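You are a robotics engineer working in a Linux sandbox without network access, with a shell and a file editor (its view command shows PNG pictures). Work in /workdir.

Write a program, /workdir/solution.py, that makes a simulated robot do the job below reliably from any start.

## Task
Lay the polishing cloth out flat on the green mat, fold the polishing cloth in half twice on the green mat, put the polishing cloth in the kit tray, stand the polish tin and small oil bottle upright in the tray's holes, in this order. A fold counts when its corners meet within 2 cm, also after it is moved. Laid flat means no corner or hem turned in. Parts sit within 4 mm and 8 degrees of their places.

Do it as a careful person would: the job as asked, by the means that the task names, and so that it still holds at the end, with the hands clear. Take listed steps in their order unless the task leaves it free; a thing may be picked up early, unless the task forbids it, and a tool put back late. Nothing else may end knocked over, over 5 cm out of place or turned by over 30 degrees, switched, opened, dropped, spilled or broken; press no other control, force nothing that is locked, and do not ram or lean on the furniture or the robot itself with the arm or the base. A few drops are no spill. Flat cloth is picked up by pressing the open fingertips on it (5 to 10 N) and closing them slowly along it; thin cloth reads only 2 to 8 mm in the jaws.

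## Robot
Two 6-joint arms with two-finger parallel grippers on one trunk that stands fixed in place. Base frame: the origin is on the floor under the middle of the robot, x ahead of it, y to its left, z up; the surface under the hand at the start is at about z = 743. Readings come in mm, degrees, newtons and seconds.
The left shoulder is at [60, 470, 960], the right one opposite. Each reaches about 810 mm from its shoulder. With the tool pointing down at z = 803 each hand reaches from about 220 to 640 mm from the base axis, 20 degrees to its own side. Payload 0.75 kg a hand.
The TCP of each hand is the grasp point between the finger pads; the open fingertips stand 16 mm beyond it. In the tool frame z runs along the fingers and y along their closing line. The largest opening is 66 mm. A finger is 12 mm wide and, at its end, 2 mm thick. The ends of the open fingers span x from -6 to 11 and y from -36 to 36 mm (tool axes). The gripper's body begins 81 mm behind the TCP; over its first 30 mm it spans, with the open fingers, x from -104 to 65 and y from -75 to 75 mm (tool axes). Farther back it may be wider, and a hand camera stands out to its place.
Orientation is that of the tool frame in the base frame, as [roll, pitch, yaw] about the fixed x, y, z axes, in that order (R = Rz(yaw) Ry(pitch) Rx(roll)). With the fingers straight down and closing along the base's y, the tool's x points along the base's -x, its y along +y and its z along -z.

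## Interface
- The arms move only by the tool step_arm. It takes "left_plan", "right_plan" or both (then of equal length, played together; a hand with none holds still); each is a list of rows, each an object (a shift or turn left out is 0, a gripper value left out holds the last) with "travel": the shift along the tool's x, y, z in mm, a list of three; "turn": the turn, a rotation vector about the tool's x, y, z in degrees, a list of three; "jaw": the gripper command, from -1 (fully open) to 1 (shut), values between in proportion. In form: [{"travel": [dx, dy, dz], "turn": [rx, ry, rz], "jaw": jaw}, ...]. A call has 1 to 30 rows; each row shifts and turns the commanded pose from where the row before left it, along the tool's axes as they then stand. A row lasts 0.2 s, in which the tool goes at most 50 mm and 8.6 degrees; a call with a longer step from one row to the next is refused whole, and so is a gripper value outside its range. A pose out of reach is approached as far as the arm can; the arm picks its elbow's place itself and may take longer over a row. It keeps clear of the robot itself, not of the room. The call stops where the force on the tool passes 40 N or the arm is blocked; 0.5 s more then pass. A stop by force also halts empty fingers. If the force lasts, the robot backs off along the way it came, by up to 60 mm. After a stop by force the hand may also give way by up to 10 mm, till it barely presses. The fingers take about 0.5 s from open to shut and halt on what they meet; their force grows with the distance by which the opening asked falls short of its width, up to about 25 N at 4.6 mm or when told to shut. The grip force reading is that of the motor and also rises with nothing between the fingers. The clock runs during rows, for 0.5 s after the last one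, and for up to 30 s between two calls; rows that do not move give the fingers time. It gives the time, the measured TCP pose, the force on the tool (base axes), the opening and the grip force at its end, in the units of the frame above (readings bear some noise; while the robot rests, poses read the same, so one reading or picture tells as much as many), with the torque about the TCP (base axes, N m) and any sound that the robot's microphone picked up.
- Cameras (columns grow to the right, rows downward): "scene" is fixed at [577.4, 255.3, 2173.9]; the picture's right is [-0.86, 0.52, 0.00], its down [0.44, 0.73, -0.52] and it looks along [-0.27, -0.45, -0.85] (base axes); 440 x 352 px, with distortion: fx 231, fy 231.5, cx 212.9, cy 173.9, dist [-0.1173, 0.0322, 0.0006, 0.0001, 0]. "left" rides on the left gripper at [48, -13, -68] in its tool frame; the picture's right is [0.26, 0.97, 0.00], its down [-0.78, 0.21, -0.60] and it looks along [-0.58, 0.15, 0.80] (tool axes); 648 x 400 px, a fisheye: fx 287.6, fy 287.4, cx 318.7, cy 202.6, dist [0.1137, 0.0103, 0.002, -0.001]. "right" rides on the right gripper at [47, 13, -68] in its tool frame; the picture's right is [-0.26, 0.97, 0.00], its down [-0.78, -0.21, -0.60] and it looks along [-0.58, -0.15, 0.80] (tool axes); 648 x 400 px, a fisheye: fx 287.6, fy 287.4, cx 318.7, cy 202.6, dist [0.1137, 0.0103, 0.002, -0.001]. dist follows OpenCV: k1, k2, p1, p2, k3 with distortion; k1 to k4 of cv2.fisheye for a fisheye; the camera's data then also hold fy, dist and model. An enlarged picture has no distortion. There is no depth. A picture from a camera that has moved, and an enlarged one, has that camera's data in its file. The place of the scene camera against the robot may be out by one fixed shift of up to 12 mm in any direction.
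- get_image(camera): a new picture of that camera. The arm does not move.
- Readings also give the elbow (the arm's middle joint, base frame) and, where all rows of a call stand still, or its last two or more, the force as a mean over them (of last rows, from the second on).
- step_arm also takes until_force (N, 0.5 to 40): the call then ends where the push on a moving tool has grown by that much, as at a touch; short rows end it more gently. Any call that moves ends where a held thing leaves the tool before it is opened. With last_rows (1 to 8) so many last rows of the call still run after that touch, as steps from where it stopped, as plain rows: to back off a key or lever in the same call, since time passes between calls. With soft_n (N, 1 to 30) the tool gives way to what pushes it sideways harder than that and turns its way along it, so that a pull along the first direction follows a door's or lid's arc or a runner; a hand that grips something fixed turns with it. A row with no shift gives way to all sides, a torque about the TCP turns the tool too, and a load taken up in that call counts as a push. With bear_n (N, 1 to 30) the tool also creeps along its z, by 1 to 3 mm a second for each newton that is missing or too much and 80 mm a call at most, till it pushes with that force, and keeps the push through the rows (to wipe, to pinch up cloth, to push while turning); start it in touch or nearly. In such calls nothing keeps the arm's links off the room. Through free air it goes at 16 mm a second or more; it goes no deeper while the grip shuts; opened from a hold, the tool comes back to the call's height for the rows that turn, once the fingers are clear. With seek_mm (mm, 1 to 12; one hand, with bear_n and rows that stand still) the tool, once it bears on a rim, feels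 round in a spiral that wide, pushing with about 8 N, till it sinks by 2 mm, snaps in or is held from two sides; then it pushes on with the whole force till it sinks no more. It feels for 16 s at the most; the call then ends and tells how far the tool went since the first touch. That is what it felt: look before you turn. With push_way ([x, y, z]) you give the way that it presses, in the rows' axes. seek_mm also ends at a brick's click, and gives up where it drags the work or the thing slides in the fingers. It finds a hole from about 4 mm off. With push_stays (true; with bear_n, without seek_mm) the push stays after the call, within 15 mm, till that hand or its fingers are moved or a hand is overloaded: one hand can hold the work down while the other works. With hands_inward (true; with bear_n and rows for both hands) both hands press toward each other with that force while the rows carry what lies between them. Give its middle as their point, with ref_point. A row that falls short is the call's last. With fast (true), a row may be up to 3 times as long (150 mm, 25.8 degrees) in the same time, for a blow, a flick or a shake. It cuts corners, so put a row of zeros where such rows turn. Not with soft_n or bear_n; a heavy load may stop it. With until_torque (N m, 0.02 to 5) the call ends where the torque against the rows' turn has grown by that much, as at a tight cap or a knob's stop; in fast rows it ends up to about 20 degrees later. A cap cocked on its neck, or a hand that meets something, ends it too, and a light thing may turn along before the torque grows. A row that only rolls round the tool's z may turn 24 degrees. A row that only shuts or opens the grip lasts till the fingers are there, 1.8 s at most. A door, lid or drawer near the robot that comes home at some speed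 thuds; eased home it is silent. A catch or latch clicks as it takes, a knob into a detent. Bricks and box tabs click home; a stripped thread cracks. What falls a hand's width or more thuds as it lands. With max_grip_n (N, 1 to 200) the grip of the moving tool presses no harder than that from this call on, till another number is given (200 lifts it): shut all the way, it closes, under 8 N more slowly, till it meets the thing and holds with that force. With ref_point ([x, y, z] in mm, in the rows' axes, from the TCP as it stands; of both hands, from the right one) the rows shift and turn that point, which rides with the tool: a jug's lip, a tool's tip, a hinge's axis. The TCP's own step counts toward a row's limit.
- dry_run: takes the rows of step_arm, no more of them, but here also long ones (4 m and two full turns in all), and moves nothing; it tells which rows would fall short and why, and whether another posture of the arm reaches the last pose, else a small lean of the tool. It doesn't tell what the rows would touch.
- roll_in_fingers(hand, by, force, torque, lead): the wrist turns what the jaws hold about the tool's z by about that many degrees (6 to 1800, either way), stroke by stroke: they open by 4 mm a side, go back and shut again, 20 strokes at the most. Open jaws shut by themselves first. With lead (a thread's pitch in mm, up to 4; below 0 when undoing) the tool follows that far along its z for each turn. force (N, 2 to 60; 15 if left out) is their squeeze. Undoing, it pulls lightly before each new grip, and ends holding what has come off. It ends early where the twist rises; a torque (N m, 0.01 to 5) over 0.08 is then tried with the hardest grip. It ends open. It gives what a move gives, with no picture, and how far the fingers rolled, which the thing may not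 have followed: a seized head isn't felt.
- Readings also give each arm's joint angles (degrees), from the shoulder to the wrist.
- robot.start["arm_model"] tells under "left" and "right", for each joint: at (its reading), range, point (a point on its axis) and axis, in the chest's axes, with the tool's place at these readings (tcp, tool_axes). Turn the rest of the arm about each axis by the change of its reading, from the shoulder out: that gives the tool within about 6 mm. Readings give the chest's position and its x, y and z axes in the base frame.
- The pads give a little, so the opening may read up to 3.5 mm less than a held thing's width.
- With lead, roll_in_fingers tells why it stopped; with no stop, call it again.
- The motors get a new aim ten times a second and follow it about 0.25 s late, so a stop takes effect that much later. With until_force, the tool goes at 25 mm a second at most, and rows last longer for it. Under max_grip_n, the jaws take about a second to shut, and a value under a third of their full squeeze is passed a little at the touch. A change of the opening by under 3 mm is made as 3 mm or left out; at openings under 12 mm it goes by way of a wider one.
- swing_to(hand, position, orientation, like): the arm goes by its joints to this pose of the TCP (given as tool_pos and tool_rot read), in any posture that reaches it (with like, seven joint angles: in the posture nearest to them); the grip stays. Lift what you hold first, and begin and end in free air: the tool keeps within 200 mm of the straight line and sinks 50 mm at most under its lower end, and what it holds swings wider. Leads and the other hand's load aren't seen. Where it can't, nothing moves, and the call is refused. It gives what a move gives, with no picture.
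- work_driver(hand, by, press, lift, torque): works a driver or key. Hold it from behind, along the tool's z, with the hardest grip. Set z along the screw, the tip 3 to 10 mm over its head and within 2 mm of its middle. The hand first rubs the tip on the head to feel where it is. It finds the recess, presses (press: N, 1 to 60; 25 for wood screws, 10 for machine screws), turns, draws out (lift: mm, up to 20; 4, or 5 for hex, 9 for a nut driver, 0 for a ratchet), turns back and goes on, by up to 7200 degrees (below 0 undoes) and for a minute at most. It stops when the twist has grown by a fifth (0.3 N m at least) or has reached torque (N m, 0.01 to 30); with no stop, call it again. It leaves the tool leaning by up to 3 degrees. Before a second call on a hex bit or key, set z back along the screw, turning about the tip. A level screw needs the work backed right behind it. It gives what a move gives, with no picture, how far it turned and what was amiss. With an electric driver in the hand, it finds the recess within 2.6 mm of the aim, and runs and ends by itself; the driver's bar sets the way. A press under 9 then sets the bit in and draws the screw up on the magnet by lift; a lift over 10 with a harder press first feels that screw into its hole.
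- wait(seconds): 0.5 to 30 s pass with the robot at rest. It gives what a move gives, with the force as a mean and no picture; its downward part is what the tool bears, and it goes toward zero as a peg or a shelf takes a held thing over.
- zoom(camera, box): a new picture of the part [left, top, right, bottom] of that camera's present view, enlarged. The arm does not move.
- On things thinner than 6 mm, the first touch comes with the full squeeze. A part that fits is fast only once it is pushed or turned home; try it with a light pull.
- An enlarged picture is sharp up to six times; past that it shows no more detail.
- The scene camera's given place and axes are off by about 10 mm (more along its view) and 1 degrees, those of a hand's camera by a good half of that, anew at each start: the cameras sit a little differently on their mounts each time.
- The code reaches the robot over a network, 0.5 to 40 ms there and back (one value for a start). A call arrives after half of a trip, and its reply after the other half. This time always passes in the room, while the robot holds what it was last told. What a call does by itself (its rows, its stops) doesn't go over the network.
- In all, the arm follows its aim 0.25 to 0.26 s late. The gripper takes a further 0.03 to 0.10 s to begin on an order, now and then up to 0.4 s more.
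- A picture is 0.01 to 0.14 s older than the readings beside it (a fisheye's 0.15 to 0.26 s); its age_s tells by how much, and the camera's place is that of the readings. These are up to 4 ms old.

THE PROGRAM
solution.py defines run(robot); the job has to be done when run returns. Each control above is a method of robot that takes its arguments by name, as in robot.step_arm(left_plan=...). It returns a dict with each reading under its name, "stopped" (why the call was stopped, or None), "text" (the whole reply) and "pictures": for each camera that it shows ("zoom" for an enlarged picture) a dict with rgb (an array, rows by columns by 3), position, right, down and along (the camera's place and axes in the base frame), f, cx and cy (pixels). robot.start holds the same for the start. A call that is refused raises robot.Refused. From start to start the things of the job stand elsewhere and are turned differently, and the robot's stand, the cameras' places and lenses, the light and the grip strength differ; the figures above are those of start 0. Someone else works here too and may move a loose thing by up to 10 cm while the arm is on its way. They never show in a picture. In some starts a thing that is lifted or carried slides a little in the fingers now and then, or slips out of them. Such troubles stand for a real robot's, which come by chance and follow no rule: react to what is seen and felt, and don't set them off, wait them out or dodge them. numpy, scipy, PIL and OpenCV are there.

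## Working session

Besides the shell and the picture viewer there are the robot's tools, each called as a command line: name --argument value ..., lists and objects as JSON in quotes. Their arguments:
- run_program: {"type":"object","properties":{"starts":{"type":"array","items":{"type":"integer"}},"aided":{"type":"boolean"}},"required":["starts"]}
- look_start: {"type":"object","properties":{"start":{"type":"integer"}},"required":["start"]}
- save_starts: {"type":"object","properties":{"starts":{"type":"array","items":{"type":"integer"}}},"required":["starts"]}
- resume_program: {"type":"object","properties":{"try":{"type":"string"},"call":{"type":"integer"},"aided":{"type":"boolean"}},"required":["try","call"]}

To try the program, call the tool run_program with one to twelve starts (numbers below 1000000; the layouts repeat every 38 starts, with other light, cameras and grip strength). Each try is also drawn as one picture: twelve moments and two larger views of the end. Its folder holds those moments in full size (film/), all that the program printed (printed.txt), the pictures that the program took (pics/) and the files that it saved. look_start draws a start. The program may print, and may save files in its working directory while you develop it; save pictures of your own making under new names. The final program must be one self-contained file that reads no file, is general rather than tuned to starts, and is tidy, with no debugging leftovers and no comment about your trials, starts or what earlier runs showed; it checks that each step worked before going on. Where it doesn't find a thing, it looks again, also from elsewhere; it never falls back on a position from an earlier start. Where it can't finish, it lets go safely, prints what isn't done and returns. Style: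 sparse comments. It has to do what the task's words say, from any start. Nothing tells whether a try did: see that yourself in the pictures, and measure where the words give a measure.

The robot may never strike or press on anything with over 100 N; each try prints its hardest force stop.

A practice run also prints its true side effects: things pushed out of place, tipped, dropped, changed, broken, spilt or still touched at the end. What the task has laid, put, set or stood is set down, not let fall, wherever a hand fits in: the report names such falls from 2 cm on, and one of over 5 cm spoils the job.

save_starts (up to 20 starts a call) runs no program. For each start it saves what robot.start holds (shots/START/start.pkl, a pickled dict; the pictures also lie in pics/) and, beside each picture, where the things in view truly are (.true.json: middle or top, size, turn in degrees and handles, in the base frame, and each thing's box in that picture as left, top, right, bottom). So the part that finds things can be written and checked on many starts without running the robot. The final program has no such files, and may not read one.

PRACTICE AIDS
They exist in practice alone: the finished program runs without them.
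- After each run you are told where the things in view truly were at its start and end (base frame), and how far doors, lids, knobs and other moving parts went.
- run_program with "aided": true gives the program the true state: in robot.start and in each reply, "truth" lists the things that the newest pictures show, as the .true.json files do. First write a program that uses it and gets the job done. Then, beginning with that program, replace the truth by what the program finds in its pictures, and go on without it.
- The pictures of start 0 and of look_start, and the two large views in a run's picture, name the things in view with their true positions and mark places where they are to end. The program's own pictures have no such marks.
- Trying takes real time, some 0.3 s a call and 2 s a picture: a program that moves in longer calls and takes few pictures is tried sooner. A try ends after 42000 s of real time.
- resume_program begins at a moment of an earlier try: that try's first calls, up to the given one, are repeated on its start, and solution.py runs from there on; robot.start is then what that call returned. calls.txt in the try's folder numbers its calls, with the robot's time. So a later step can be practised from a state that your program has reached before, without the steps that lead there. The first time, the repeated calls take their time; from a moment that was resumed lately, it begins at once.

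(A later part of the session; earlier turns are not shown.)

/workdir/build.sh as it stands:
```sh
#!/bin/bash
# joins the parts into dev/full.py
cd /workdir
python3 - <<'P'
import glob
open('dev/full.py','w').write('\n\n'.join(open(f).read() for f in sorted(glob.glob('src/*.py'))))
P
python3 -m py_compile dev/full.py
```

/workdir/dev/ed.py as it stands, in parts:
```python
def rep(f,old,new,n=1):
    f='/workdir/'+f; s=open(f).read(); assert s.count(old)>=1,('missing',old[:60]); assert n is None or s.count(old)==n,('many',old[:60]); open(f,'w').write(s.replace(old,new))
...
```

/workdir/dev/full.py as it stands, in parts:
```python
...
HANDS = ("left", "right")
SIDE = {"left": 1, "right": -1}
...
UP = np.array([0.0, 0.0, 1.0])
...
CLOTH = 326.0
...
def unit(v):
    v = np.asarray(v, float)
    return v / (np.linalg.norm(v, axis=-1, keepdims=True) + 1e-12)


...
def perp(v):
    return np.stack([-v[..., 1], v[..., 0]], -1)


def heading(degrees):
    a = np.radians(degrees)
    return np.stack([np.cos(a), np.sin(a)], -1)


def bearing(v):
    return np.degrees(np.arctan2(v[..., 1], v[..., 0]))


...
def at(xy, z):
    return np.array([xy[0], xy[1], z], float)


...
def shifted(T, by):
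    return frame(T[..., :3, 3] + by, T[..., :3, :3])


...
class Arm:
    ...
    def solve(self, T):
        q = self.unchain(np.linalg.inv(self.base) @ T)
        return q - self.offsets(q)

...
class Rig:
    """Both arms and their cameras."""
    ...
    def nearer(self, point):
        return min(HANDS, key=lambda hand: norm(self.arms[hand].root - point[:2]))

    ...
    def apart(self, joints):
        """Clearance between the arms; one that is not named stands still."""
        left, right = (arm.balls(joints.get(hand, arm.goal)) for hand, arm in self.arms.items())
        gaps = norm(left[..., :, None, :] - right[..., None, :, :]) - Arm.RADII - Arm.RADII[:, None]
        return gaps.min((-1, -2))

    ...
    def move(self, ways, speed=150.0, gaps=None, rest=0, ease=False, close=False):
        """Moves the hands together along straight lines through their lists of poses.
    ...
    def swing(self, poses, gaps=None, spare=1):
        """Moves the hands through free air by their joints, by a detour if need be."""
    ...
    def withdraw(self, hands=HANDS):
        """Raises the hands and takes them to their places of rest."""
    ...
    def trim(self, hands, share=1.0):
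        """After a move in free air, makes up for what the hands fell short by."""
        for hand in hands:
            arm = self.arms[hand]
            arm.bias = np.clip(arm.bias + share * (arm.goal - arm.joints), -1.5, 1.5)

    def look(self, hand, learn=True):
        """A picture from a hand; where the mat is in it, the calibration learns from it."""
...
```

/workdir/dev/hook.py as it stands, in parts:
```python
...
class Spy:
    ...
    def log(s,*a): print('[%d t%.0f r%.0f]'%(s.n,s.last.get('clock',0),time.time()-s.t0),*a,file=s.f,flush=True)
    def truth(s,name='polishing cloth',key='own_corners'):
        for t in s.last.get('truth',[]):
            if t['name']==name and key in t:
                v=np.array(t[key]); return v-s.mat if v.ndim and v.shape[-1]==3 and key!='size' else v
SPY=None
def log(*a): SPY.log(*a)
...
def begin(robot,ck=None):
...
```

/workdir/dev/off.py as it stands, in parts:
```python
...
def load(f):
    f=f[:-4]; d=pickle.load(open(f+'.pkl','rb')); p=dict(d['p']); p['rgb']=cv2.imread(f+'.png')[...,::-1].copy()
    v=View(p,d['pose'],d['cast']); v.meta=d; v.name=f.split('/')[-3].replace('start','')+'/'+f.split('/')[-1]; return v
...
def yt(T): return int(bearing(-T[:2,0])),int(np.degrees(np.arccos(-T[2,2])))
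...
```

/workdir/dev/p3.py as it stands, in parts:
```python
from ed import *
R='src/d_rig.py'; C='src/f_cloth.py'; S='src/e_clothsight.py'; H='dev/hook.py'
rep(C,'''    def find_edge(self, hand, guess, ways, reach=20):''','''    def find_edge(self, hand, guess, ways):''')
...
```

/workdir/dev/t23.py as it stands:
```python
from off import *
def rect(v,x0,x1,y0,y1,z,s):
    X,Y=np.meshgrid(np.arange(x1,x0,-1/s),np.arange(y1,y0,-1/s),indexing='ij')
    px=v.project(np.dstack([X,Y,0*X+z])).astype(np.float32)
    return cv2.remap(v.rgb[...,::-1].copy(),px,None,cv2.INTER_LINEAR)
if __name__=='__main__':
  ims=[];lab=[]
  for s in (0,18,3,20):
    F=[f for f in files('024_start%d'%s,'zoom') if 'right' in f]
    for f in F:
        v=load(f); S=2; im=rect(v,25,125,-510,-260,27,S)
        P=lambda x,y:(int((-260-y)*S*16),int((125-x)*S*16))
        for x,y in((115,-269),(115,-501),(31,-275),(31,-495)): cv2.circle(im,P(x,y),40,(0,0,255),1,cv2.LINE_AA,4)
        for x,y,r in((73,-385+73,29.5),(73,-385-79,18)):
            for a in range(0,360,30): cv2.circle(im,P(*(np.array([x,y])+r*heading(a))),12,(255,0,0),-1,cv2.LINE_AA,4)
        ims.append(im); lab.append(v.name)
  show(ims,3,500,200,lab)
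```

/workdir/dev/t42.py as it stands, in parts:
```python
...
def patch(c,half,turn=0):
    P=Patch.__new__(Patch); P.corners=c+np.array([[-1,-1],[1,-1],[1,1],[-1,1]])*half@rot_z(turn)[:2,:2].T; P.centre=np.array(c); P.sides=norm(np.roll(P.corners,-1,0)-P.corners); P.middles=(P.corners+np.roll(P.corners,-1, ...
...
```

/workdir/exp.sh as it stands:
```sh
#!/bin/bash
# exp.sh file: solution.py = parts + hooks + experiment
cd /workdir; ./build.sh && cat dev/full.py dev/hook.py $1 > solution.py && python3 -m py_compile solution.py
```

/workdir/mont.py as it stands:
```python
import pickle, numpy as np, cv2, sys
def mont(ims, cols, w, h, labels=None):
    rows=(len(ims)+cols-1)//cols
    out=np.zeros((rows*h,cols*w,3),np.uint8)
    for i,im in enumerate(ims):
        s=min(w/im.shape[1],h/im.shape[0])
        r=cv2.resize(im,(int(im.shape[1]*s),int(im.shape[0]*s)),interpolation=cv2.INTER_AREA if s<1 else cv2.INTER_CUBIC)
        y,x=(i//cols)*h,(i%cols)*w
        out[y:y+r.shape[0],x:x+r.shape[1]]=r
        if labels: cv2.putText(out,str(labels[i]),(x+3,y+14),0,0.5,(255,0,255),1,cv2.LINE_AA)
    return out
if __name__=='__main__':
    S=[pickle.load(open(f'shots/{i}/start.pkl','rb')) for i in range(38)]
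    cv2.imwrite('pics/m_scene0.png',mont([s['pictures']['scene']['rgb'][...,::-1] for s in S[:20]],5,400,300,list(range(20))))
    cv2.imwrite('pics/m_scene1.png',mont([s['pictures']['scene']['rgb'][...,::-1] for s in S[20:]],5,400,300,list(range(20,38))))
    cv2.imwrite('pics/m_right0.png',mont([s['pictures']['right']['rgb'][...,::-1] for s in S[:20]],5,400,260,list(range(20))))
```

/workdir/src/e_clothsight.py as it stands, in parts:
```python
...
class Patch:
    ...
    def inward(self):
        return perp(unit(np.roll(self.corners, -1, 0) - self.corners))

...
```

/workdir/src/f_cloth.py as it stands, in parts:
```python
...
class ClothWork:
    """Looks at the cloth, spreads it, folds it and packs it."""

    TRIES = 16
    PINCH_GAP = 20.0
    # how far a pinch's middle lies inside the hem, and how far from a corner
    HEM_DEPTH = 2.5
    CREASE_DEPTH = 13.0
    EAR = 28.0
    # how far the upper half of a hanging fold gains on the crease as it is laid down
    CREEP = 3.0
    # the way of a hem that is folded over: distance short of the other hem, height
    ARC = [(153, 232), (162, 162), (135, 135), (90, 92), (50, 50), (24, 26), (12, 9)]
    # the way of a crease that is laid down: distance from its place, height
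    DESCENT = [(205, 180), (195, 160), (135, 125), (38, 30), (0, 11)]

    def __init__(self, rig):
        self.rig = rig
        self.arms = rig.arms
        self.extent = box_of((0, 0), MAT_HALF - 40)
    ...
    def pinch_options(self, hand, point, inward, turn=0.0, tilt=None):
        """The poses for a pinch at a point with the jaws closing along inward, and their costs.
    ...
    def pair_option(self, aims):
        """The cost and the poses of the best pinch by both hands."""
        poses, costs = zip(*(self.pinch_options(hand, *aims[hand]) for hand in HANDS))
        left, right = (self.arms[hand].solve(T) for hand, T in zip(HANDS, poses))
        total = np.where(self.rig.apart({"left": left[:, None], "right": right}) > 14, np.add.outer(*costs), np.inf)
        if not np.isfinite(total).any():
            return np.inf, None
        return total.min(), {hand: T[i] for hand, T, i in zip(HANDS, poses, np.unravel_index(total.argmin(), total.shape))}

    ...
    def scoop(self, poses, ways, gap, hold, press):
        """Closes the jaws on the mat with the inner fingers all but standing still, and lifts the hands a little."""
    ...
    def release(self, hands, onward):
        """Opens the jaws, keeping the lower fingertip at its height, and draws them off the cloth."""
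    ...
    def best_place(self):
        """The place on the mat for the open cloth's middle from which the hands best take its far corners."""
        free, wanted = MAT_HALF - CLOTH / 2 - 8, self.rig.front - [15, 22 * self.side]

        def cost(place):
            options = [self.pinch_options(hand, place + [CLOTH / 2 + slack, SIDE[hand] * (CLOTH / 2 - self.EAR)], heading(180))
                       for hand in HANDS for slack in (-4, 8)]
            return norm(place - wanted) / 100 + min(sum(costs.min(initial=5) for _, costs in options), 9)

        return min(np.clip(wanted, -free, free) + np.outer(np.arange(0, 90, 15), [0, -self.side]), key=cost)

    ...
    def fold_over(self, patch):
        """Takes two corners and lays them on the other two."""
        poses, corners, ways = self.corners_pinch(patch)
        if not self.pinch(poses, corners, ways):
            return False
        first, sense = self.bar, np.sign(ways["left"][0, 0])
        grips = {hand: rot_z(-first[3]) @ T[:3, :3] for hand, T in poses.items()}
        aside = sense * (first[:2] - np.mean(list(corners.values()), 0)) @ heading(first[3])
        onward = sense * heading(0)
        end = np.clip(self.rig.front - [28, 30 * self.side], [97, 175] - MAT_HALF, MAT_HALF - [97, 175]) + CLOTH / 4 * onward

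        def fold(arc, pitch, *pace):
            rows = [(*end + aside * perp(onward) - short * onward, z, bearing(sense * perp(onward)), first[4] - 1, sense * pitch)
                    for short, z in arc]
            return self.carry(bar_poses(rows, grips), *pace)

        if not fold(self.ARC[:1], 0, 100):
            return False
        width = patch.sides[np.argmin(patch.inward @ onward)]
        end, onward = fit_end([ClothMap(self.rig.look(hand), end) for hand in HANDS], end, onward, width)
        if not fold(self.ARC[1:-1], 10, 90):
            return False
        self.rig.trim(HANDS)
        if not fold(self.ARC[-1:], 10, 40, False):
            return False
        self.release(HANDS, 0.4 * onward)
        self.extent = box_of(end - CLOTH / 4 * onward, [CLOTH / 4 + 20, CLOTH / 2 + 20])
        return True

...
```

```bash
cd /workdir && cat dev/hook.py dev/e21.py dev/e13.py dev/sp.py dev/t75.py dev/t54.py dev/ed.py dev/off.py; ls runs | tail -50 | tr '\n' ' '; df -h /workdir | tail -1
```

```text
# ======== development hooks (never part of the final program)
import pickle, time, os, sys, traceback
np.set_printoptions(precision=1,suppress=True,linewidth=200)
class Spy:
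    def __init__(s,robot):
        s.r=robot; s.start=robot.start; s.Refused=robot.Refused; s.last=dict(robot.start); s.n=0; s.f=open('log.txt','w'); s.t0=time.time(); s.rig=None; s.mat=None
        os.makedirs('v',exist_ok=True); s.note_truth(robot.start)
    def note_truth(s,r):
        for t in r.get('truth',[]):
            if t['name']=='green mat': s.mat=np.array(t['top'])
            if t['name']=='kit tray' and 'top' in t and s.mat is None: s.mat=np.array(t['top'])+[79,385,-2]
    def __getattr__(s,name):
        def f(**k):
            try: r=getattr(s.r,name)(**k)
            except s.Refused as e: s.log('STOP refused',name,e); raise
            s.n+=1; s.last.update(r); s.note_truth(r)
            if name in('get_image','zoom'): s.pic=list(r['pictures'].values())[0]
            if r.get('stopped'): s.log('STOP',name,r['stopped'][:60])
            if 'out of reach' in r.get('text',''): s.log('STOP short',r['text'].split('out of reach')[1][30:130])
            return r
        return f
    def log(s,*a): print('[%d t%.0f r%.0f]'%(s.n,s.last.get('clock',0),time.time()-s.t0),*a,file=s.f,flush=True)
    def truth(s,name='polishing cloth',key='own_corners'):
        for t in s.last.get('truth',[]):
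            if t['name']==name and key in t:
                v=np.array(t[key]); return v-s.mat if v.ndim and v.shape[-1]==3 and key!='size' else v
SPY=None
def log(*a): SPY.log(*a)
def _dump(kind,hand,view):
    p={k:v for k,v in SPY.pic.items() if k!='rgb'}
    cv2.imwrite('v/%04d_%s.png'%(SPY.n,hand),view.rgb[...,::-1])
    pickle.dump(dict(p=p,pose=view.pose,cast=view.cast,hand=hand,kind=kind,truth=SPY.last.get('truth'),mat=SPY.mat,arms={h:(a.pose,a.gap,a.eye) for h,a in SPY.rig.arms.items()},stack=[f.name for f in traceback.extract_stack()[-7:-2]]),open('v/%04d_%s.pkl'%(SPY.n,hand),'wb'))
_look,_zoom=Rig.look,Rig.zoom
def look_(self,hand,*a,**k):
    arm=self.arms[hand]; before=arm.pose@arm.eye; n=len(self.calibration.shots[hand]); tip=np.linalg.inv(arm.eye)
    v=_look(self,hand,*a,**k); _dump('look',hand,v)
    d=((v.pose-before)@tip)[:3,3]
    if VERB or norm(d)>3 and n>6: log('look',hand,'learnt' if len(self.calibration.shots[hand])>n else 'NOT learnt',d)
    return v
def zoom_(self,hand,*a,**k):
    v=_zoom(self,hand,*a,**k); _dump('zoom',hand,v); return v
Rig.look,Rig.zoom=look_,zoom_
VERB=False
def checkpoint(rig,tag,**extra):
    d={k:v for k,v in rig.__dict__.items() if k!='robot'}
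    pickle.dump((d,SPY.n,SPY.mat,SPY.start,extra),open('ck_%d.pkl'%SPY.n,'wb')); log('CHECKPOINT',tag)
def begin(robot,ck=None):
    global SPY
    SPY=Spy(robot)
    if ck is None: rig=Rig(SPY); extra={}
    else:
        d,SPY.n,SPY.mat,SPY.start,extra=_Un(open('/workdir/runs/'+ck,'rb')).load()
        rig=Rig.__new__(Rig); rig.__dict__.update(d); rig.robot=SPY
        for a in rig.arms.values():
            if not hasattr(a,'posture'): a.posture=list(robot.start.get(a.hand+'_joint angles',SPY.start[a.hand+'_joint angles']))
            if not hasattr(a,'low'): a.low=np.maximum(a.limits[:,0]+4,[-120,-30,32,-100,14,-168]); a.high=np.minimum(a.limits[:,1]-2,[120,70,165,100,124,168])
            if not hasattr(a,'bias'): a.bias=np.zeros(6); a.command=a.command-a.SAG*a.burden(a.goal); a.lead=np.sign(a.lead)
    SPY.rig=rig; SPY.extra=extra
    return rig
class _Un(pickle.Unpickler):
    def find_class(s,m,n): return globals()[n] if n in globals() and isinstance(globals()[n],type) and not m.startswith(('numpy','scipy')) else super().find_class(m,n)
import types as _t
_m=_t.ModuleType('devmod'); sys.modules['devmod']=_m
for _k,_v in list(globals().items()):
    if isinstance(_v,type) and _v.__module__==Rig.__module__ and _v is not Rig: _v.__module__='devmod'; setattr(_m,_k,_v)
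Rig.__module__='devmod'; _m.Rig=Rig
def snap(tag='',c=(0,0,60),half=(270,270,80)):
    """scene zoom for my own eyes"""
    p=SPY.start['pictures']['scene']; T=SPY.rig.arms['left'].base@camera_frame(p)
    u=Lens(p).pixels(apply(np.linalg.inv(T),np.array(c)+np.array(list(itertools.product((-1,1),repeat=3)))*half))
    m=u.mean(0); u=m+(u-m)*.72
    r=SPY.zoom(camera='scene',box=[int(x) for x in (*np.maximum(u.min(0),0),*np.minimum(u.max(0),[440,352]))])
    os.makedirs('s',exist_ok=True); cv2.imwrite('s/%04d_%s.png'%(SPY.n,tag),r['pictures']['zoom']['rgb'][...,::-1])
    t=SPY.truth()
    log('snap',tag,None if t is None else t.astype(int).tolist(),SPY.truth(key='lies_open'),'gaps',[a.gap for a in SPY.rig.arms.values()])
def true_things(rig):
    for t in SPY.start.get('truth',[]):
        if 'foot_top_z' in t and t['name'] in('polish tin','small oil bottle'): rig.things[t['name']]=((np.array(t['centre'])-SPY.mat)[:2],np.array(t['size'][:2])/2,t['foot_top_z'][1]-743)
    rig.things['tray']=(np.array([-40,-385.]),np.array([143,104.]),27)
def guarded(f):
    def run(robot):
        try: f(robot)
        except Exception as e:
            log(traceback.format_exc()); print('EXC',repr(e)[:200])
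    return run
def traced(cls,name,fmt=None):
    f=getattr(cls,name)
    def g(self,*a,**k):
        r=f(self,*a,**k); log('fold' if name[:4]=='fold' else name,fmt(self,r,*a) if fmt else r); return r
    setattr(cls,name,g)
def gaps_(): return [a.gap for a in SPY.rig.arms.values()]
def yt(T): return T[:3,3].astype(int).tolist(),int(bearing(-T[:2,0])),int(np.degrees(np.arccos(-T[2,2])))
traced(ClothWork,'pinch',lambda s,r,P,*a:(r,gaps_(),[(h[0],*yt(T)) for h,T in P.items()],'W'+''.join(str(len(w)) for w in a[1].values())))
traced(ClothWork,'lay_out',lambda s,r,*a:(r,int(a[-1]),int(s.bar[4]),gaps_()))
traced(ClothWork,'trail')
traced(Rig,'jaws',lambda s,r,H,*a:[(h[0],(s.arms[h].pose-s.arms[h].target)[:3,3],s.arms[h].force.round(),s.arms[h].gap,SPY.last[h+'_grip_force']) for h in H])
def ps(P): return 'u%.2f'%P.unevenness,P.sides.round(),'b',P.blunt.round(),'r%.0f s%.0f a%.2f'%(P.ragged,P.stray,P.area/CLOTH**2),(P.hemmed*100).round()
_send=Rig.send
def send_(self,joints,*a,**k):
    r=_send(self,joints,*a,**k)
    with open('send.pkl','ab') as f:
        for h in joints:
            m=self.arms[h]; pickle.dump(dict(n=SPY.n,h=h,cmd=m.command,q=m.joints,goal=m.goal,lead=m.lead,F=m.force,gap=m.gap,T=m.target,P=m.pose,stop=r,rows=np.array(joints[h]),by=[x.name for x in traceback.extract_stack()[-7:-1]]),f)
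    return r
Rig.send=send_
_pi=Patch.__init__
def pi_(s,*a,**k): _pi(s,*a,**k); t=SPY.truth(); s.sheets[0].view.rgb.shape[:2]!=(400,648) and log('patch',*ps(s),None if t is None else t.astype(int).tolist(),SPY.truth(key='lies_open'))
Patch.__init__=pi_
_rel=ClothWork.release
def rel_(s,hands,*a,**k):
    if SNAP:
        for h in hands: s.rig.look(h,False)
    return _rel(s,hands,*a,**k)
ClothWork.release=rel_; SNAP=True
_feas=Rig.feasible
def feas_(s,poses,slack=0.0):
    ok=_feas(s,poses,slack)
    if slack and not np.all(ok):
        J={h:s.arms[h].solve(T) for h,T in poses.items()}; i=np.argmin(ok)
        log('INFEASIBLE rows',np.flatnonzero(~ok),'of',len(ok),'apart %.0f'%s.apart(J).min(),[(h,T[i,:3,3],J[h][i],'m%.0f r%.0f'%(s.arms[h].margin(T).min(),s.room(h,J[h]).min())) for h,T in poses.items()])
    return ok
Rig.feasible=feas_
_cl=climb; QS=[0]
def climb(*a): r=_cl(*a); QS.append(round(float(r[1]),2)); return r
def tf(part):
    t=SPY.truth(part.name,'centre'); return None if t is None else (t-[0,0,part.height/2],SPY.truth(part.name,'tilt'))
traced(Part,'find',lambda s,r,*a:(s.name,r,QS[-1],tf(s)))
_ft=fit_tray
def fit_tray(*a): r=_ft(*a); log('tray',r[0][:2,3],'%.1f q%.2f'%(bearing(r[0][:2,0]),r[1])); return r
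traced(Rig,'settle',lambda s,r,h,T,*a:(s.arms[h].pose-T)[:3,3])
traced(Rig,'seek',lambda s,r,h:(s.arms[h].pose[:3,3],SPY.last['text'][:300]))
for _n in('grasp','carry','set_down','insert'): traced(KitWork,_n,lambda s,r,h,*a:(h,r,s.arms[h].gap,s.arms[h].pose[:3,3],s.arms[h].force))
traced(KitWork,'seated')
[traced(ClothWork,n,lambda s,r,*a:bool(r)) for n in('fold_over','fold_hanging')]; traced(ClothWork,'find_edge',lambda s,r,h,g,*w:(h,r-g)); traced(ClothWork,'pack',lambda s,r,*a:r)
traced(ClothWork,'unpack')
import glob
def run_no(): return max(int(os.path.basename(d)[:3]) for d in glob.glob('/workdir/runs/[0-9]*') if os.path.exists(d+'/film.png'))+1
def peek(rig,hand,point,yaw,slant,dist=200,half=45):
    arm=rig.arms[hand]; point=at(point,3)
    for dy in (0,10,-10,20,-20,30,-30):
        for row in (90,60,120):
            T=rig.viewpoint(hand,point,dist,yaw+dy,slant,row)
            if rig.feasible({hand:T}) and T[2,3]>28:
                rig.swing({hand:T},{hand:FULL_GAP}); return rig.zoom(hand,rig.look(hand),np.vstack([ring_of(point,half,z) for z in(0,15)]))
    log('nopeek',yaw,slant)
_pause=Rig.pause
def pause_(s,t):
    _pause(s,t)
    if t==1.0 and 'truth' in SPY.start:
        SPY.get_image(camera='scene'); C=SPY.truth(); l,r=(a.pose[:3,3] for a in s.arms.values()); b=unit((l-r)[:2])
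        if C is not None: C=C-(l+r)/2; log('hang',np.c_[C[:,:2]@-perp(b),C[:,:2]@b,C[:,2]].round().astype(int).tolist(),'dz %.0f'%(l-r)[2],gaps_())
Rig.pause=pause_
_fe=fit_end
def fit_end(S,m,o,w):
    r=_fe(S,m,o,w); T=SPY.truth()
    if T is not None: T=T[np.argsort(T[:,2])[:2]]; log('fit_end',r[0]-m,'%.0f'%wrap(bearing(r[1])-bearing(o)),'true',T[:,:2].mean(0)-r[0],'%.1f'%(wrap(2*(bearing(T[0]-T[1])+90-bearing(r[1])))/2))
    return r
@guarded
def run(robot):
    global SNAP
    SNAP=False
    rig=begin(robot); rig.calibrate(); true_things(rig); W=ClothWork(rig); W.TRIES=6; K=KitWork(rig); K.tray=frame([-40,-385,0])
    P=W.spread(); checkpoint(rig,'flat',P=P); SNAP=True
    if not W.attempt(W.fold_over,P): return
    P=W.survey(); checkpoint(rig,'strip',P=P)
    if not W.attempt(W.fold_hanging,P): return
    P=W.survey(); m=W.side; c=P.corners[np.argmax(P.corners@[1,m])]-[8,8*m]; h=HANDS[int(m<0)]; rig.withdraw([OTHER[h]])
    peek(rig,h,c,-70*m,25,220); peek(rig,h,c,-85*m,58); rig.withdraw()
    K.locate_tray(); checkpoint(rig,'packet',P=P,tray=K.tray)
    if P.area<.32*CLOTH**2 and W.attempt(W.pack,P,K.tray):
        well=apply(K.tray,WELL); P=Patch([ClothMap(rig.inspect('right',box_of(well,WELL_HALF)),well)]); checkpoint(rig,'packed',P=P,tray=K.tray)
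        c=P.corners[np.argmax(P.corners@[-m,1])]-[-8*m,8]; peek(rig,'right',c,0,15,220)
@guarded
def run(robot):
    rig=begin(robot); rig.calibrate(); K=KitWork(rig); K.locate(TIN,BOTTLE); K.locate_tray()
    t=[t for t in SPY.start['truth'] if t['name']=='polishing cloth'][0]; C=np.array(t['corners']+t['own_corners']+[t['centre']])-SPY.mat
    C=np.vstack([(a+b)/2 for a in C for b in C])[:,:2]; G=np.argwhere(np.ones((39,41)))*10-[190,200]
    far=np.maximum(*[norm(G-a.root) for a in rig.arms.values()]); d=norm(G[:,None]-C).min(1)
    K.relay=at(G[np.argmax(np.minimum(d,85)-np.maximum(far-570,0)*.5-99*(G[:,0]+SPY.mat[0]<300)-far*.01)],0); log('relay',K.relay)
    checkpoint(rig,'k',K={k:v for k,v in K.__dict__.items() if k in('tray','relay')})
    K.stow(TIN); K.stow(BOTTLE); print('done')
# compact summary of runs: sp.py 'RUN*' [verbose from fold on]
import sys,glob,re,os,ast,numpy as np
def mis(C,a):
    C=np.array(C,float); D=np.linalg.norm(C[:,None]-C,axis=-1)
    return [int(x) for x in min([D[0,1],D[2,3]],[D[0,3],D[1,2]],key=sum)] if a>.38 else int(D.max())
for d in sorted(sum([glob.glob('/workdir/runs/'+p) for p in sys.argv[1].split(',')],[])):
    o=[]; folding=False
    for l in open(d+'/log.txt'):
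        m=re.match(r'\[(\d+) t(\d+) r\d+\] (\w+) ?(.*)',l)
        if not m:
            if re.match(r'[\w.]*(Error|Failure|Refused)',l): o.append(l.strip()[-70:])
            continue
        n,t,k,r=m.groups(); c=lambda s:re.sub(r' +',' ',re.sub(r"[(),']|\.(?=[ \]])|np\.|_(?= )",'',s)).replace('[ ','[')
        if k=='patch':
            u=float(re.match(r'u([\d.]+)',r)[1]); a=float(re.search(r' a(\d\.\d+)',r)[1]); T=re.search(r'\[\[.*\]\]',r)
            if folding: o.append('<%s MIS %s>'%(n,T and mis(ast.literal_eval(T[0]),a)))
            else: o.append('<%s a%.2f%s>'%(n,a,' u%.1f'%u if u<3 else ''))
        elif k=='pinch': o.append('p'+''.join(re.findall(r'W(\d+)',r))+c(re.search(r'\[.*?\]',r)[0]))
        elif k=='lay_out': folding=False; o.append('lay'+('' if 'True' in r else 'FAIL')+'/'.join(c(r).split()[1:3]))
        elif k in('fold','pack','trail','unpack','seated','insert','lifts_stack'): folding=k in('fold','pack'); o.append(k+('FAIL' if 'False' in r else ''))
        elif k=='STOP' and 'held thing' not in r: o.append('STOP%s %s'%(n,re.sub(r'^short.*row \d+:','',r)[:50]))
        elif k=='INFEASIBLE': o.append('INF%s %s'%(n,' '.join(re.findall(r'apart -?\d+|m-?\d+ r-?\d+',r))))
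    print(os.path.basename(d)[9:]+':',*o,'t'+t)
# stagger of the layers (bottom to top) through the steps: along | across | z
from off import *
import re,ast
def stages(f):
    out=[]; last=None; side=None
    for l in open(f):
        m=re.match(r'\[(\d+) t\d+ r\d+\] (\w+) ?(.*)',l)
        if not m: continue
        n,k,r=m.groups(); T=re.search(r'\[\[.*\]\]',r)
        if k=='patch' and T: last=np.array(ast.literal_eval(T[0]),float)
        if k=='hang': out.append(('hang',n,np.array(ast.literal_eval(T[0]),float)))
        if k=='CHECKPOINT' and last is not None: out.append((r.strip(),n,last))
    return out
def fm(v): return ' '.join('%3d'%round(x) for x in v)
if __name__=='__main__':
  for f in sorted(sum([glob.glob('/workdir/runs/%s/log.txt'%p) for p in sys.argv[1].split(',')],[])):
    run=f.split('/')[-2]; S=stages(f)
    if len(S)<2: continue
    m=1 if rig_of(run).front[1]>0 else -1; order=None
    for k,n,C in S:
        if k=='flat':
            far=np.argsort(C[:,0])[2:]; near=np.argsort(C[:,0])[:2]
            if rig_of(run).front[0]<-100: far,near=near,far
            far=far[np.argsort(m*C[far,1])]; near=near[np.argsort(m*C[near,1])]; order=[far[0],near[0],near[1],far[1]]
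            D=C[order]; print(run,n,'flat hems %.0f %.0f diag %.0f'%(norm(D[0]-D[3]),norm(D[1]-D[2]),norm(D[0]-D[2])-norm(D[1]-D[3])),'z',fm(D[:,2])); continue
        if order is None: continue
        D=C[order]; mis=norm(D[:,None]-D).max()
        if k=='strip':
            u=unit((D[2]+D[3]-D[0]-D[1])[:2]); c=D[:,:2].mean(0); a=np.abs((D[:,:2]-c)@u); b=(D[:,:2]-c)@perp(u)*m; z=D[:,2]; mis=max(norm(D[0]-D[1]),norm(D[2]-D[3]))
        elif k=='hang': a,b,z=-D[:,2],m*D[:,1],D[:,0]
        elif k=='packet': a,b,z=D[:,0],m*D[:,1],D[:,2]
        elif k=='packed': a,b,z=D[:,1],-m*D[:,0],D[:,2]
        else: continue
        if k!='hang' or 'h' in sys.argv: print('   %-6s %4s'%(k,n),fm(a-a.mean()),'|',fm(b-b.mean()),'|',fm(z),'MIS %.0f'%mis)
# dry test of lay-out, folds and pack: t54.py dx,turn ...
from t42 import *
for s in eval(os.environ.get("S","7,10,1,26,21,2,3,0,25,18")):
    o=[]
    for spec in sys.argv[1:]:
        dx,turn=eval(spec)
        rig=ideal(s); W=ClothWork(fake(rig)); r=[]; _p,_r,_s=W.pinch,W.release,rig.steer; rig.pause=lambda s:None
        W.pinch=lambda P,*a,**k:(r.append('T'+','.join('%d/%d'%(yt(T)[0],np.degrees(np.arcsin(-T[2,0])).round()) for T in P.values())),_p(P,*a,**k))[1]
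        def steer(ways):
            out=_s(ways); e=[int(norm(vec_rot(np.reshape(ways[h],(-1,4,4))[-1,:3,:3].T@out[h][-1,:3,:3]))) for h in out]
            if max(e)>8: r.append(','.join(map(str,e)))
            return out
        rig.steer=steer
        W.find_edge=lambda h,g,*w:g; rig.look=lambda *a,**k:None; full.ClothMap=lambda *a:None; full.fit_end=lambda S,m,o,w:(m,o)
        try:
            r.append('ok' if W.fold_over(patch(W.place+[dx,0],[163,163],turn)) else 'NO'); rig.withdraw()
            r.append('ok' if W.fold_hanging(patch(W.extent.mean(0)[:2]+[dx,0],[80,165],turn)) else 'NO'); rig.withdraw()
            r.append('ok' if W.pack(patch(W.extent.mean(0)[:2]+[dx,0],[85,81],turn),frame([-40,-385,0])) else 'NO'); rig.withdraw()
        except Failure as e: r.append(str(e)[:12])
        o.append(' '.join(map(str,r)))
    print('%2d'%s,rig.mat[:2].astype(int),(W.place+rig.mat[:2]).astype(int),'\n             '.join(o))
def rep(f,old,new,n=1):
    f='/workdir/'+f; s=open(f).read(); assert s.count(old)>=1,('missing',old[:60]); assert n is None or s.count(old)==n,('many',old[:60]); open(f,'w').write(s.replace(old,new))
def cut(f,a,b,new):
    f='/workdir/'+f; s=open(f).read(); i=s.index(a); j=s.index(b,i+1) if b else len(s); open(f,'w').write(s[:i]+new+s[j:])
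def add(f,new): open('/workdir/'+f,'a').write(new)
import sys,glob,pickle,os,time
sys.path.insert(0,'/workdir'); sys.path.insert(0,'/workdir/dev')
from full import *
from mont import mont
np.set_printoptions(precision=2,suppress=True,linewidth=190)
def load(f):
    f=f[:-4]; d=pickle.load(open(f+'.pkl','rb')); p=dict(d['p']); p['rgb']=cv2.imread(f+'.png')[...,::-1].copy()
    v=View(p,d['pose'],d['cast']); v.meta=d; v.name=f.split('/')[-3].replace('start','')+'/'+f.split('/')[-1]; return v
def meta(f): return pickle.load(open(f[:-4]+'.pkl','rb'))
def files(pat,kind=None,fn=None):
    return [f for f in sorted(glob.glob('/workdir/runs/'+pat+'/v/*.pkl')) if (kind is None or meta(f)['kind']==kind) and (fn is None or fn in meta(f)['stack'])]
def truth(v,name='polishing cloth',key='own_corners'):
    for t in v.meta['truth'] or []:
        if t['name']==name and key in t:
            x=np.array(t[key]); return x-v.meta['mat'] if x.ndim and x.shape[-1]==3 else x
def line(im,v,a,b,col,n=60):
    for u in v.project(np.linspace(a,b,n)): cv2.circle(im,(int(u[0]),int(u[1])),1,col,-1)
def show(ims,cols,w,h,labels=None,name='a'): cv2.imwrite('/workdir/pics/%s.png'%name,mont(ims,cols,w,h,labels))
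def sends(run):
    f=open('/workdir/runs/%s/send.pkl'%run,'rb'); o=[]
    while 1:
        try: o.append(pickle.load(f))
        except EOFError: return o
import types,full
_m=types.ModuleType('devmod'); sys.modules['devmod']=_m; _m.__dict__.update(full.__dict__)
def rig_of(run,k=-1):
    f=sorted(glob.glob('/workdir/runs/%s/ck_*.pkl'%run),key=lambda f:int(f.split('_')[-1][:-4]))[k]
    r=Rig.__new__(Rig); r.__dict__.update(pickle.load(open(f,'rb'))[0])
    for a in r.arms.values():
        if not hasattr(a,'low'): a.low=np.maximum(a.limits[:,0]+4,[-120,-30,32,-100,14,-168]); a.high=np.minimum(a.limits[:,1]-2,[120,70,165,100,124,168])
    return r
def yt(T): return int(bearing(-T[:2,0])),int(np.degrees(np.arccos(-T[2,2])))
import json
def ideal(s):
    st=pickle.load(open('/workdir/shots/%d/start.pkl'%s,'rb')); rig=Rig(types.SimpleNamespace(start=st)); T={}
    for f in glob.glob('/workdir/shots/%d/pics/*.true.json'%s):
        for t in json.load(open(f))['things']: T.setdefault(t['name'],{}).update(t)
    if 'green mat' not in T: return None
    mat=np.array(T['green mat']['top']); rig.mat=mat
    for a in rig.arms.values(): a.base=frame(-mat); a.goal=a.solve(a.home)
    for n in('polish tin','small oil bottle'):
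        if n in T: t=T[n]; rig.things[n]=((np.array(t['centre'])-mat)[:2],np.array(t['size'][:2])/2,t['foot_top_z'][1]-743)
    rig.things['tray']=(np.array([-40,-385.]),np.array([155,116.]),27); return rig
068_start20 068_start21 068_start25 068_start26 068_start3 068_start7 069_start10 070_start11 071_start0 071_start10 071_start11 071_start13 071_start14 071_start20 071_start21 071_start26 071_start3 071_start7 071_start8 071_start9 072_start10 072_start11 072_start13 072_start14 072_start20 072_start26 072_start3 072_start7 073_start0 073_start1 073_start10 073_start14 073_start18 073_start2 073_start20 073_start21 073_start25 073_start28 073_start6 073_start7 074_start20 075_start20 076_start20 077_start20 078_start20 079_start20 080_start20 081_start20 082_start20 083_start20 /dev/vda        252G   18G   64G  23% /
```

```bash
cd /workdir/dev && cat t42.py t43.py; cat > t76.py <<'E'
# why is fold 2's pinch infeasible
from off import *
for spec in sys.argv[1:]:
    run,n=spec.split('/'); d=pickle.load(open('/workdir/runs/%s/ck_%s.pkl'%(run,n),'rb')); rig=Rig.__new__(Rig); rig.__dict__.update(d[0]); patch=d[4]['P']; W=ClothWork(rig); self=W
    side = np.argmax(self.side * patch.inward[:, 1])
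    lengthwise = perp(unit(patch.inward[side - 1] - patch.inward[side - 3]))
    edges, ways = ({hand: values[side - 2 + SIDE[hand]] for hand in HANDS} for values in (patch.middles, patch.inward[:, None]))
    aims={hand: (edges[hand] + self.CREASE_DEPTH * ways[hand][0] + self.CREEP * patch.inward[side], lengthwise, -90 * self.side, self.side * 24 + SIDE[hand] * 12) for hand in HANDS}
    poses, costs = zip(*(self.pinch_options(hand, *aims[hand]) for hand in HANDS))
    left, right = (self.arms[hand].solve(T) for hand, T in zip(HANDS, poses))
    A=rig.apart({"left": left[:, None], "right": right})
    print(spec,'side',W.side,'front',rig.front,'centre',patch.centre,'sides',patch.sides,'len',bearing(lengthwise).round(),'pts',[aims[h][0]-rig.front+[430,0] for h in HANDS],'apart',A.max() if A.size else None)
    for h,T in zip(HANDS,poses): print('   ',h,[(yt(t)[0],int(np.degrees(np.arcsin(-t[2,0])).round())) for t in T])
E
python3 t76.py 073_start0/167 073_start28/181 073_start7/161 072_start20/105 072_start14/118
```

```text
# kinematic dry test of the folds on all layouts
from off import *
def fake(rig):
    rig.log=[]
    def send(joints,gaps=None,**k):
        J={h:np.array(r) for h,r in joints.items()}
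        rig.log.append((rig.apart(J).min(),max((q[:,1]-rig.arms[h].high[1]-2).max() for h,q in J.items())))
        for h,r in joints.items():
            a=rig.arms[h]; a.command=r[-1]; a.joints=a.goal.copy()
            if gaps and h in gaps: a.gap=max(2,np.ravel(gaps[h])[-1])
        return ""
    rig.send=send; return rig
def patch(c,half,turn=0):
    P=Patch.__new__(Patch); P.corners=c+np.array([[-1,-1],[1,-1],[1,1],[-1,1]])*half@rot_z(turn)[:2,:2].T; P.centre=np.array(c); P.sides=norm(np.roll(P.corners,-1,0)-P.corners); P.middles=(P.corners+np.roll(P.corners,-1,0))/2; return P
def lean(T): return (-T[:2,2]*57).round().astype(int).tolist()
if __name__=='__main__':
  seen=set()
  for s in range(38):
    rig=ideal(s)
    if not rig or tuple(rig.mat) in seen: continue
    seen.add(tuple(rig.mat)); W=ClothWork(fake(rig)); o=[]
    _p,_r=W.pinch,W.release
    W.pinch=lambda P,*a,**k:(o.append(('P',[(int(norm(T[:2,3]-rig.arms[h].root)),*yt(T)) for h,T in P.items()])),_p(P,*a,**k))[1]
    W.release=lambda H,*a:(o.append(('R',[lean(rig.arms[h].target) for h in H])),_r(H,*a))
    try:
        W.find_edge=lambda h,g,w:g; W.lifts_stack=lambda *a:True; rig.look=lambda *a,**k:None; full.ClothMap=lambda *a:None; full.fit_end=lambda S,m,o,w:(m,o)
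        o.append(W.fold(patch(W.place,[163,163]),0)); rig.withdraw()
        o.append(W.fold(patch(W.extent.mean(0)[:2],[81,163]),1,['right'])); rig.withdraw()
        o.append(W.pack(patch(W.extent.mean(0)[:2],[81,81]),frame([-40,-385,0])))
    except Failure as e: o.append(e)
    L=np.array(rig.log); print(s,rig.mat[:2].astype(int),str(o).translate(str.maketrans('','',"(),'")),'ap%.0f j2 %.1f'%(L[:,0].min(),L[:,1].max()))
# surveyed cloth after a logged event with the true corners: t43 'RUN*' event halfx halfy scale cols [which view]
from off import *
from t23 import rect
import re
ims=[];lab=[]; hx,hy,s,cols=map(float,sys.argv[3:7])
for run in sorted(sum([glob.glob('/workdir/runs/'+p) for p in sys.argv[1].split(',')],[])):
    run=os.path.basename(run); F=files(run,'zoom'); on=False
    for l in open('/workdir/runs/%s/log.txt'%run):
        if re.search(r'\] '+sys.argv[2],l): on=True
        m=re.match(r'\[(\d+) .*\] patch u([\d.]+)',l)
        if m and on:
            on=False; n=int(m[1]); v=load([f for f in F if int(os.path.basename(f)[:4])<=n][-1]); c=ClothMap(v).points(); c=(c.min(0)+c.max(0))/2
            im=cv2.resize(rect(v,c[0]-hx,c[0]+hx,c[1]-hy,c[1]+hy,3,2*s),None,fx=.5,fy=.5,interpolation=cv2.INTER_AREA); T=truth(v)
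            for t,col in zip(T if T is not None else [],((255,0,0),(0,0,255),(255,255,255),(255,0,255))):
                u=(int((c[1]+hy-t[1])*s),int((c[0]+hx-t[0])*s)); cv2.circle(im,u,2,col,-1); cv2.putText(im,'%d'%t[2],(u[0]+3,u[1]+11),0,.35,col,1)
            ims.append(im); lab.append('%s/%d'%(run[9:],n))
show(ims,int(cols),int(2*hy*s),int(2*hx*s),lab); print(len(ims))
073_start0/167 side 1 front [-64.47  20.26] centre [-99.83  -4.01] sides [158.94 331.54 176.1  342.33] len 94.0 pts [array([324.02, -22.42]), array([465.31, -19.45])] apart 11.426463225893599
    left [(4, -18), (4, -12), (4, -6), (4, 0), (4, 6), (4, 12), (4, 18), (4, 24), (4, 30), (-175, -6), (-175, 0), (-175, 6), (-175, 12), (-175, 18)]
    right [(4, 12), (4, 18), (4, 24), (4, 30), (4, 36), (4, 42), (-175, -30), (-175, -24), (-175, -18), (-175, -12)]
073_start28/181 side 1 front [-16.8   21.34] centre [-52.55  -8.62] sides [168.28 329.45 145.8  331.51] len 90.0 pts [array([328.86, -24.95]), array([461.05, -29.82])] apart 13.362619004984879
    left [(0, -12), (0, -6), (0, 0), (0, 6), (0, 12), (0, 18), (0, 24), (0, 30), (179, -12), (179, -6), (179, 0), (179, 6), (179, 12)]
    right [(0, 6), (0, 12), (0, 18), (0, 24), (0, 30), (0, 36), (0, 42), (179, -30), (179, -24), (179, -18), (179, -12), (179, -6)]
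073_start7/161 side 1 front [41.18 69.29] centre [ 5.49 26.65] sides [165.05 326.27 152.76 325.72] len 87.0 pts [array([330.97, -35.24]), array([456.4 , -44.59])] apart 10.94681841646856
    left [(-3, -6), (-3, 0), (-3, 6), (-3, 12), (-3, 18), (-3, 24), (-3, 30), (176, -12), (176, -6), (176, 0), (176, 6)]
    right [(-3, 0), (-3, 6), (-3, 12), (-3, 18), (-3, 24), (-3, 30), (-3, 36), (-3, 42), (176, -30), (176, -24), (176, -18), (176, -12), (176, -6), (176, 0)]
072_start20/105 side -1 front [-15.22 -81.42] centre [-53.38 -62.3 ] sides [159.78 331.25 164.16 322.9 ] len -90.0 pts [array([460.25,  15.01]), array([325.25,  17.41])] apart 15.707272111007384
    left [(179, -30), (179, -24), (179, -18), (179, -12), (179, -6), (0, 6), (0, 12), (0, 18), (0, 24), (0, 30), (0, 36), (0, 42)]
    right [(179, -12), (179, -6), (179, 0), (179, 6), (179, 12), (0, -12), (0, -6), (0, 0), (0, 6), (0, 12), (0, 18), (0, 24), (0, 30)]
072_start14/118 side 1 front [40.74 21.36] centre [ 11.45 -15.67] sides [161.73 330.83 163.65 326.63] len 84.0 pts [array([333.53, -28.41]), array([470.58, -39.83])] apart 30.729832900770077
    left [(-5, -6), (-5, 0), (-5, 6), (-5, 12), (-5, 18), (-5, 24), (-5, 30), (-5, 36), (174, -18), (174, -12), (174, -6), (174, 0), (174, 6)]
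    right [(-5, 6), (-5, 12), (-5, 18), (-5, 24), (-5, 30), (-5, 36), (-5, 42), (174, -30), (174, -24), (174, -18), (174, -12), (174, -6)]
```

```bash
cd /workdir/dev && python3 - <<'E'
from ed import *
f='src/f_cloth.py'
rep(f,'"right": right}) > 14,','"right": right}) > 10,')
rep(f,'''    # how far the upper half of a hanging fold gains on the crease as it is laid down
    CREEP = 3.0
''','''    # how far aside the first fold is laid, since the top layer falls back as the cloth is packed
    LEAD = 2.5
''')
rep(f,' + self.CREEP * patch.inward[side],',',')
rep(f,'@ heading(first[3])\n','@ heading(first[3]) + sense * self.side * self.LEAD\n')
rep(f,'MAT_HALF - CLOTH / 2 - 8,','MAT_HALF - CLOTH / 2 - [8, 16],')
E
python3 t75.py '073*' h | head -70; cat > e24.py <<'E'
@guarded
def run(robot):
    global SNAP
    SNAP=False
    rig=begin(robot,'073_start20/ck_148.pkl'); P=SPY.extra['P']; W=ClothWork(rig); m=W.side
    k=np.argmax(P.corners@[1,m]); c=P.corners[k]; h=rig.nearer(c); far=P.inward[np.argmin(P.inward[:,0])]; op=P.inward[np.argmin(m*P.inward[:,1])]
    rig.withdraw()
    for gap,press,d in ((20,2,22),(26,2,26),(32,2,30),(26,7,26),(38,2,34)):
        p=c+d*far+45*op
        T,C=W.pinch_options(h,p,far); T=T[np.argmin(C)]
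        rig.swing({h:shifted(T,65*UP)},{h:gap}); rig.look(h); rig.move({h:shifted(T,22*UP)},70,close=True); rig.trim([h]); T=shifted(T,5*UP); rig.move({h:T},30,close=True)
        W.scoop({h:T},{h:far[None]},gap,0,press); g=rig.arms[h].gap; A=rig.arms[h].target
        rig.move({h:shifted(A,at(12*far,35))},60,close=True); rig.look(h); log('TEST',gap,press,d,'gap',g,rig.arms[h].gap,SPY.truth().round().tolist())
        rig.move({h:shifted(A,at(-8*far,-14))},60,close=True); W.release([h],-0.3*far)
E
cd .. && ./exp.sh dev/e24.py
```

```text
073_start0 134 flat hems 322 313 diag 22 z   1  12   4   1
   strip   167   8  -8  17 -17 |  -4   4  -9   9 |  14   4   3  17 MIS 41
073_start1 106 flat hems 315 312 diag -26 z   1   3   1   1
   strip   144  -1   1   2  -2 |   1  -1 -10  10 |   5   4   1  19 MIS 28
   hang    158  -2   5  -1  -2 |   6   0 -14   8 | -12  -3   1  10 MIS 24
   hang    161   0   6   0  -6 |   4  -1 -11   9 |  -4   3   9  20 MIS 25
   packet  187  -3   3   2  -2 |   4   0 -14  12 |   3   4   4  15 MIS 29
   packed  207   2   6   2 -10 |   2  -2 -16  16 |   5   6   7  12 MIS 34
073_start10 96 flat hems 321 311 diag -24 z   2   5   1   3
   strip   125   5  -5   0   0 |  -3   3 -19  19 |  10   5   1   6 MIS 38
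   hang    141   0   8  -2  -6 |   7   6 -26  13 | -13  -4   7  21 MIS 42
   hang    144   5  10  -4 -11 |   8   4 -27  14 |  -8   4  12  20 MIS 42
   packet  174   1   9  -1  -8 |   9   4 -28  16 |   1   3   4  15 MIS 46
   packed  194   7  11  -5 -13 |   7   1 -30  23 |   3   6   6   8 MIS 54
073_start14 70 flat hems 322 309 diag -26 z   1   3   3   2
   strip    97  -4   4  -5   5 |  -3   3  -6   6 |  20   4   1  12 MIS 19
   hang    114  -4  16  -8  -2 |  -1   1  -7   6 | -26  -7   5  20 MIS 47
   hang    120  -3  16 -10  -4 |  -2   2  -6   6 | -22  -5   5  18 MIS 41
   packet  147  -6  19  -9  -3 |   4  -2  -6   4 |   1   2   4  15 MIS 28
   packed  166  -1  21 -11 -10 |   5  -4  -6   4 |   3   5   7  18 MIS 35
073_start2 168 flat hems 322 312 diag 8 z   2   5   2   1
   strip   220   9  -9   9  -9 |  -7   7  -1   1 |   8   5   1  14 MIS 23
   hang    236  10 -10  12 -13 |  -8  11  -3  -1 | -16   0  10  31 MIS 53
   hang    239  12  -9  12 -16 | -10  14  -4   0 | -11   6  14  37 MIS 57
   packet  265   5 -13  14  -6 | -10  11  -4   2 |   1   1   4  16 MIS 31
   packed  296  13  -9  14 -19 |  -9   9  -2   3 |   3   3   8  12 MIS 35
073_start20 72 flat hems 316 322 diag 16 z   3   4   2   3
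   strip    99   4  -4   6  -6 |  -3   3  -1   1 |   8   3   3   9 MIS 14
   hang    115   8   2   6 -18 |  -8  -4   2  10 | -19 -13   8  23 MIS 53
   hang    118  10   4   6 -20 |  -8  -4   0  12 | -10  -3  10  23 MIS 48
   packet  148   3   3   7 -12 |  -7  -6   1  11 |   1   3   5  11 MIS 25
   packed  167   9   7  11 -26 |  -6  -5   2   8 |   3   5   8  11 MIS 39
073_start21 165 flat hems 327 310 diag 18 z   2   1   2   2
   strip   205  10 -10  13 -13 |   4  -4  -2   2 |   5   1   1  18 MIS 31
   hang    221  10  -4  16 -22 |  12   8 -14  -5 | -12   0   5  23 MIS 51
   hang    227  13  -4  16 -25 |  12   8 -14  -6 |   0  11  17  32 MIS 53
   packet  266   7  -5  17 -19 |  12   6 -18   0 |   1   9   3  19 MIS 43
   packed  285  10  -2  18 -26 |  12   5 -19   3 |   4  11   7  21 MIS 50
073_start28 154 flat hems 312 318 diag 15 z   1   1   3   7
   strip   181   4  -4   8  -8 |  -2   2   3  -3 |   4   1   1   3 MIS 18
073_start6 141 flat hems 320 314 diag -17 z   3   3   1   1
   strip   172  -8   8   3  -3 |   0   0   0   0 |  17   1   1  22 MIS 23
   hang    187  -6  10   0  -4 | -20 -32  18  34 | -24 -14   0  15 MIS 73
   hang    190 -10   4   4   1 |  -9 -25   8  25 | -25 -24   5  22 MIS 68
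   packet  216 -19  26  -5  -2 | -12 -14  -1  28 |   1   1   1   9 MIS 51
073_start7 132 flat hems 324 323 diag -8 z   1   5   5   3
   strip   161   0   0   3  -3 |  -6   6  -6   6 |   3   4   2  10 MIS 16
```

resume_program --try "073_start20" --call 148 --aided true

```text
start 20: the program ran to its end; ended at 317 s after 76 calls; force stops 0; side effects: none; picture: runs/084_start20/film.png
truly, at the start (base frame, mm): polishing cloth middle [432.0, 46.0, 760.0], its own corners [[352.0, 112.0, 744.0], [425.0, 29.0, 744.0], [572.0, 14.0, 744.0], [357.0, 48.0, 753.0]], 21% lying open; green mat top [443.0, 81.0, 743.0], turned -90.0 degrees; kit tray top [364.0, -304.0, 745.0], turned -90.0 degrees; polish tin middle [618.0, 404.0, 754.0], turned -167.0 degrees; small oil bottle middle [300.0, 378.0, 777.0], turned -22.0 degrees; kit tray middle [403.0, -304.0, 755.0], turned -90.0 degrees
truly, at the end (base frame, mm): polishing cloth middle [429.0, 16.0, 748.0], its own corners [[494.0, -61.0, 744.0], [508.0, -62.0, 745.0], [507.0, -60.0, 744.0], [498.0, -52.0, 744.0]], 25% lying open; green mat top [443.0, 81.0, 743.0], turned -90.0 degrees; kit tray top [364.0, -304.0, 745.0], turned -90.0 degrees; polish tin middle [618.0, 404.0, 754.0], turned -167.0 degrees; small oil bottle middle [300.0, 378.0, 777.0], turned -22.0 degrees; kit tray middle [403.0, -304.0, 755.0], turned -90.0 degrees; teak offcut middle [818.0, -279.0, 751.0], turned -102.0 degrees
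```

```bash
cd /workdir && grep -h -E 'TEST|Error|Failure' runs/084*/log.txt
```

```text
[161 t242 r36] TEST 20 2 22 gap 1.2 1.2 [[67.0, -122.0, 1.0], [26.0, -131.0, 79.0], [71.0, -129.0, 5.0], [67.0, -123.0, 3.0]]
[176 t260 r81] TEST 26 2 26 gap 2.0 2.0 [[64.0, -129.0, 1.0], [19.0, -138.0, 88.0], [68.0, -138.0, 5.0], [64.0, -130.0, 2.0]]
[191 t277 r127] TEST 32 2 30 gap 2.0 2.0 [[58.0, -130.0, 1.0], [48.0, -134.0, 50.0], [61.0, -140.0, 5.0], [57.0, -131.0, 2.0]]
[206 t295 r170] TEST 26 7 26 gap 2.0 2.0 [[54.0, -139.0, 1.0], [47.0, -137.0, 74.0], [41.0, -135.0, 63.0], [53.0, -140.0, 3.0]]
[221 t313 r232] TEST 38 2 34 gap 6.2 6.2 [[50.0, -141.0, 3.0], [42.0, -140.0, 51.0], [38.0, -137.0, 50.0], [31.0, -131.0, 53.0]]
```

```bash
cd /workdir && sed -i 's/in ((20,2,22).*:$/in ((20,2,50),(26,2,52),(32,2,55),(24,7,50),(38,2,58),(30,7,55)):/' dev/e24.py && ./exp.sh dev/e24.py
```

```text
(no output)
```

resume_program --try "073_start20" --call 148 --aided true

```text
start 20: the program ran to its end; ended at 335 s after 92 calls; force stops 0; side effects: none; picture: runs/085_start20/film.png
truly, at the start (base frame, mm): polishing cloth middle [432.0, 46.0, 760.0], its own corners [[352.0, 112.0, 744.0], [425.0, 29.0, 744.0], [572.0, 14.0, 744.0], [357.0, 48.0, 753.0]], 21% lying open; green mat top [443.0, 81.0, 743.0], turned -90.0 degrees; kit tray top [364.0, -304.0, 745.0], turned -90.0 degrees; polish tin middle [618.0, 404.0, 754.0], turned -167.0 degrees; small oil bottle middle [300.0, 378.0, 777.0], turned -22.0 degrees; kit tray middle [403.0, -304.0, 755.0], turned -90.0 degrees
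truly, at the end (base frame, mm): polishing cloth middle [408.0, 29.0, 748.0], its own corners [[469.0, -54.0, 745.0], [472.0, -66.0, 756.0], [483.0, -55.0, 748.0], [474.0, -41.0, 745.0]], 26% lying open; green mat top [443.0, 81.0, 743.0], turned -90.0 degrees; kit tray top [364.0, -304.0, 745.0], turned -90.0 degrees; polish tin middle [618.0, 404.0, 754.0], turned -167.0 degrees; small oil bottle middle [300.0, 378.0, 777.0], turned -22.0 degrees; kit tray middle [403.0, -304.0, 755.0], turned -90.0 degrees; teak offcut middle [818.0, -279.0, 751.0], turned -102.0 degrees
```

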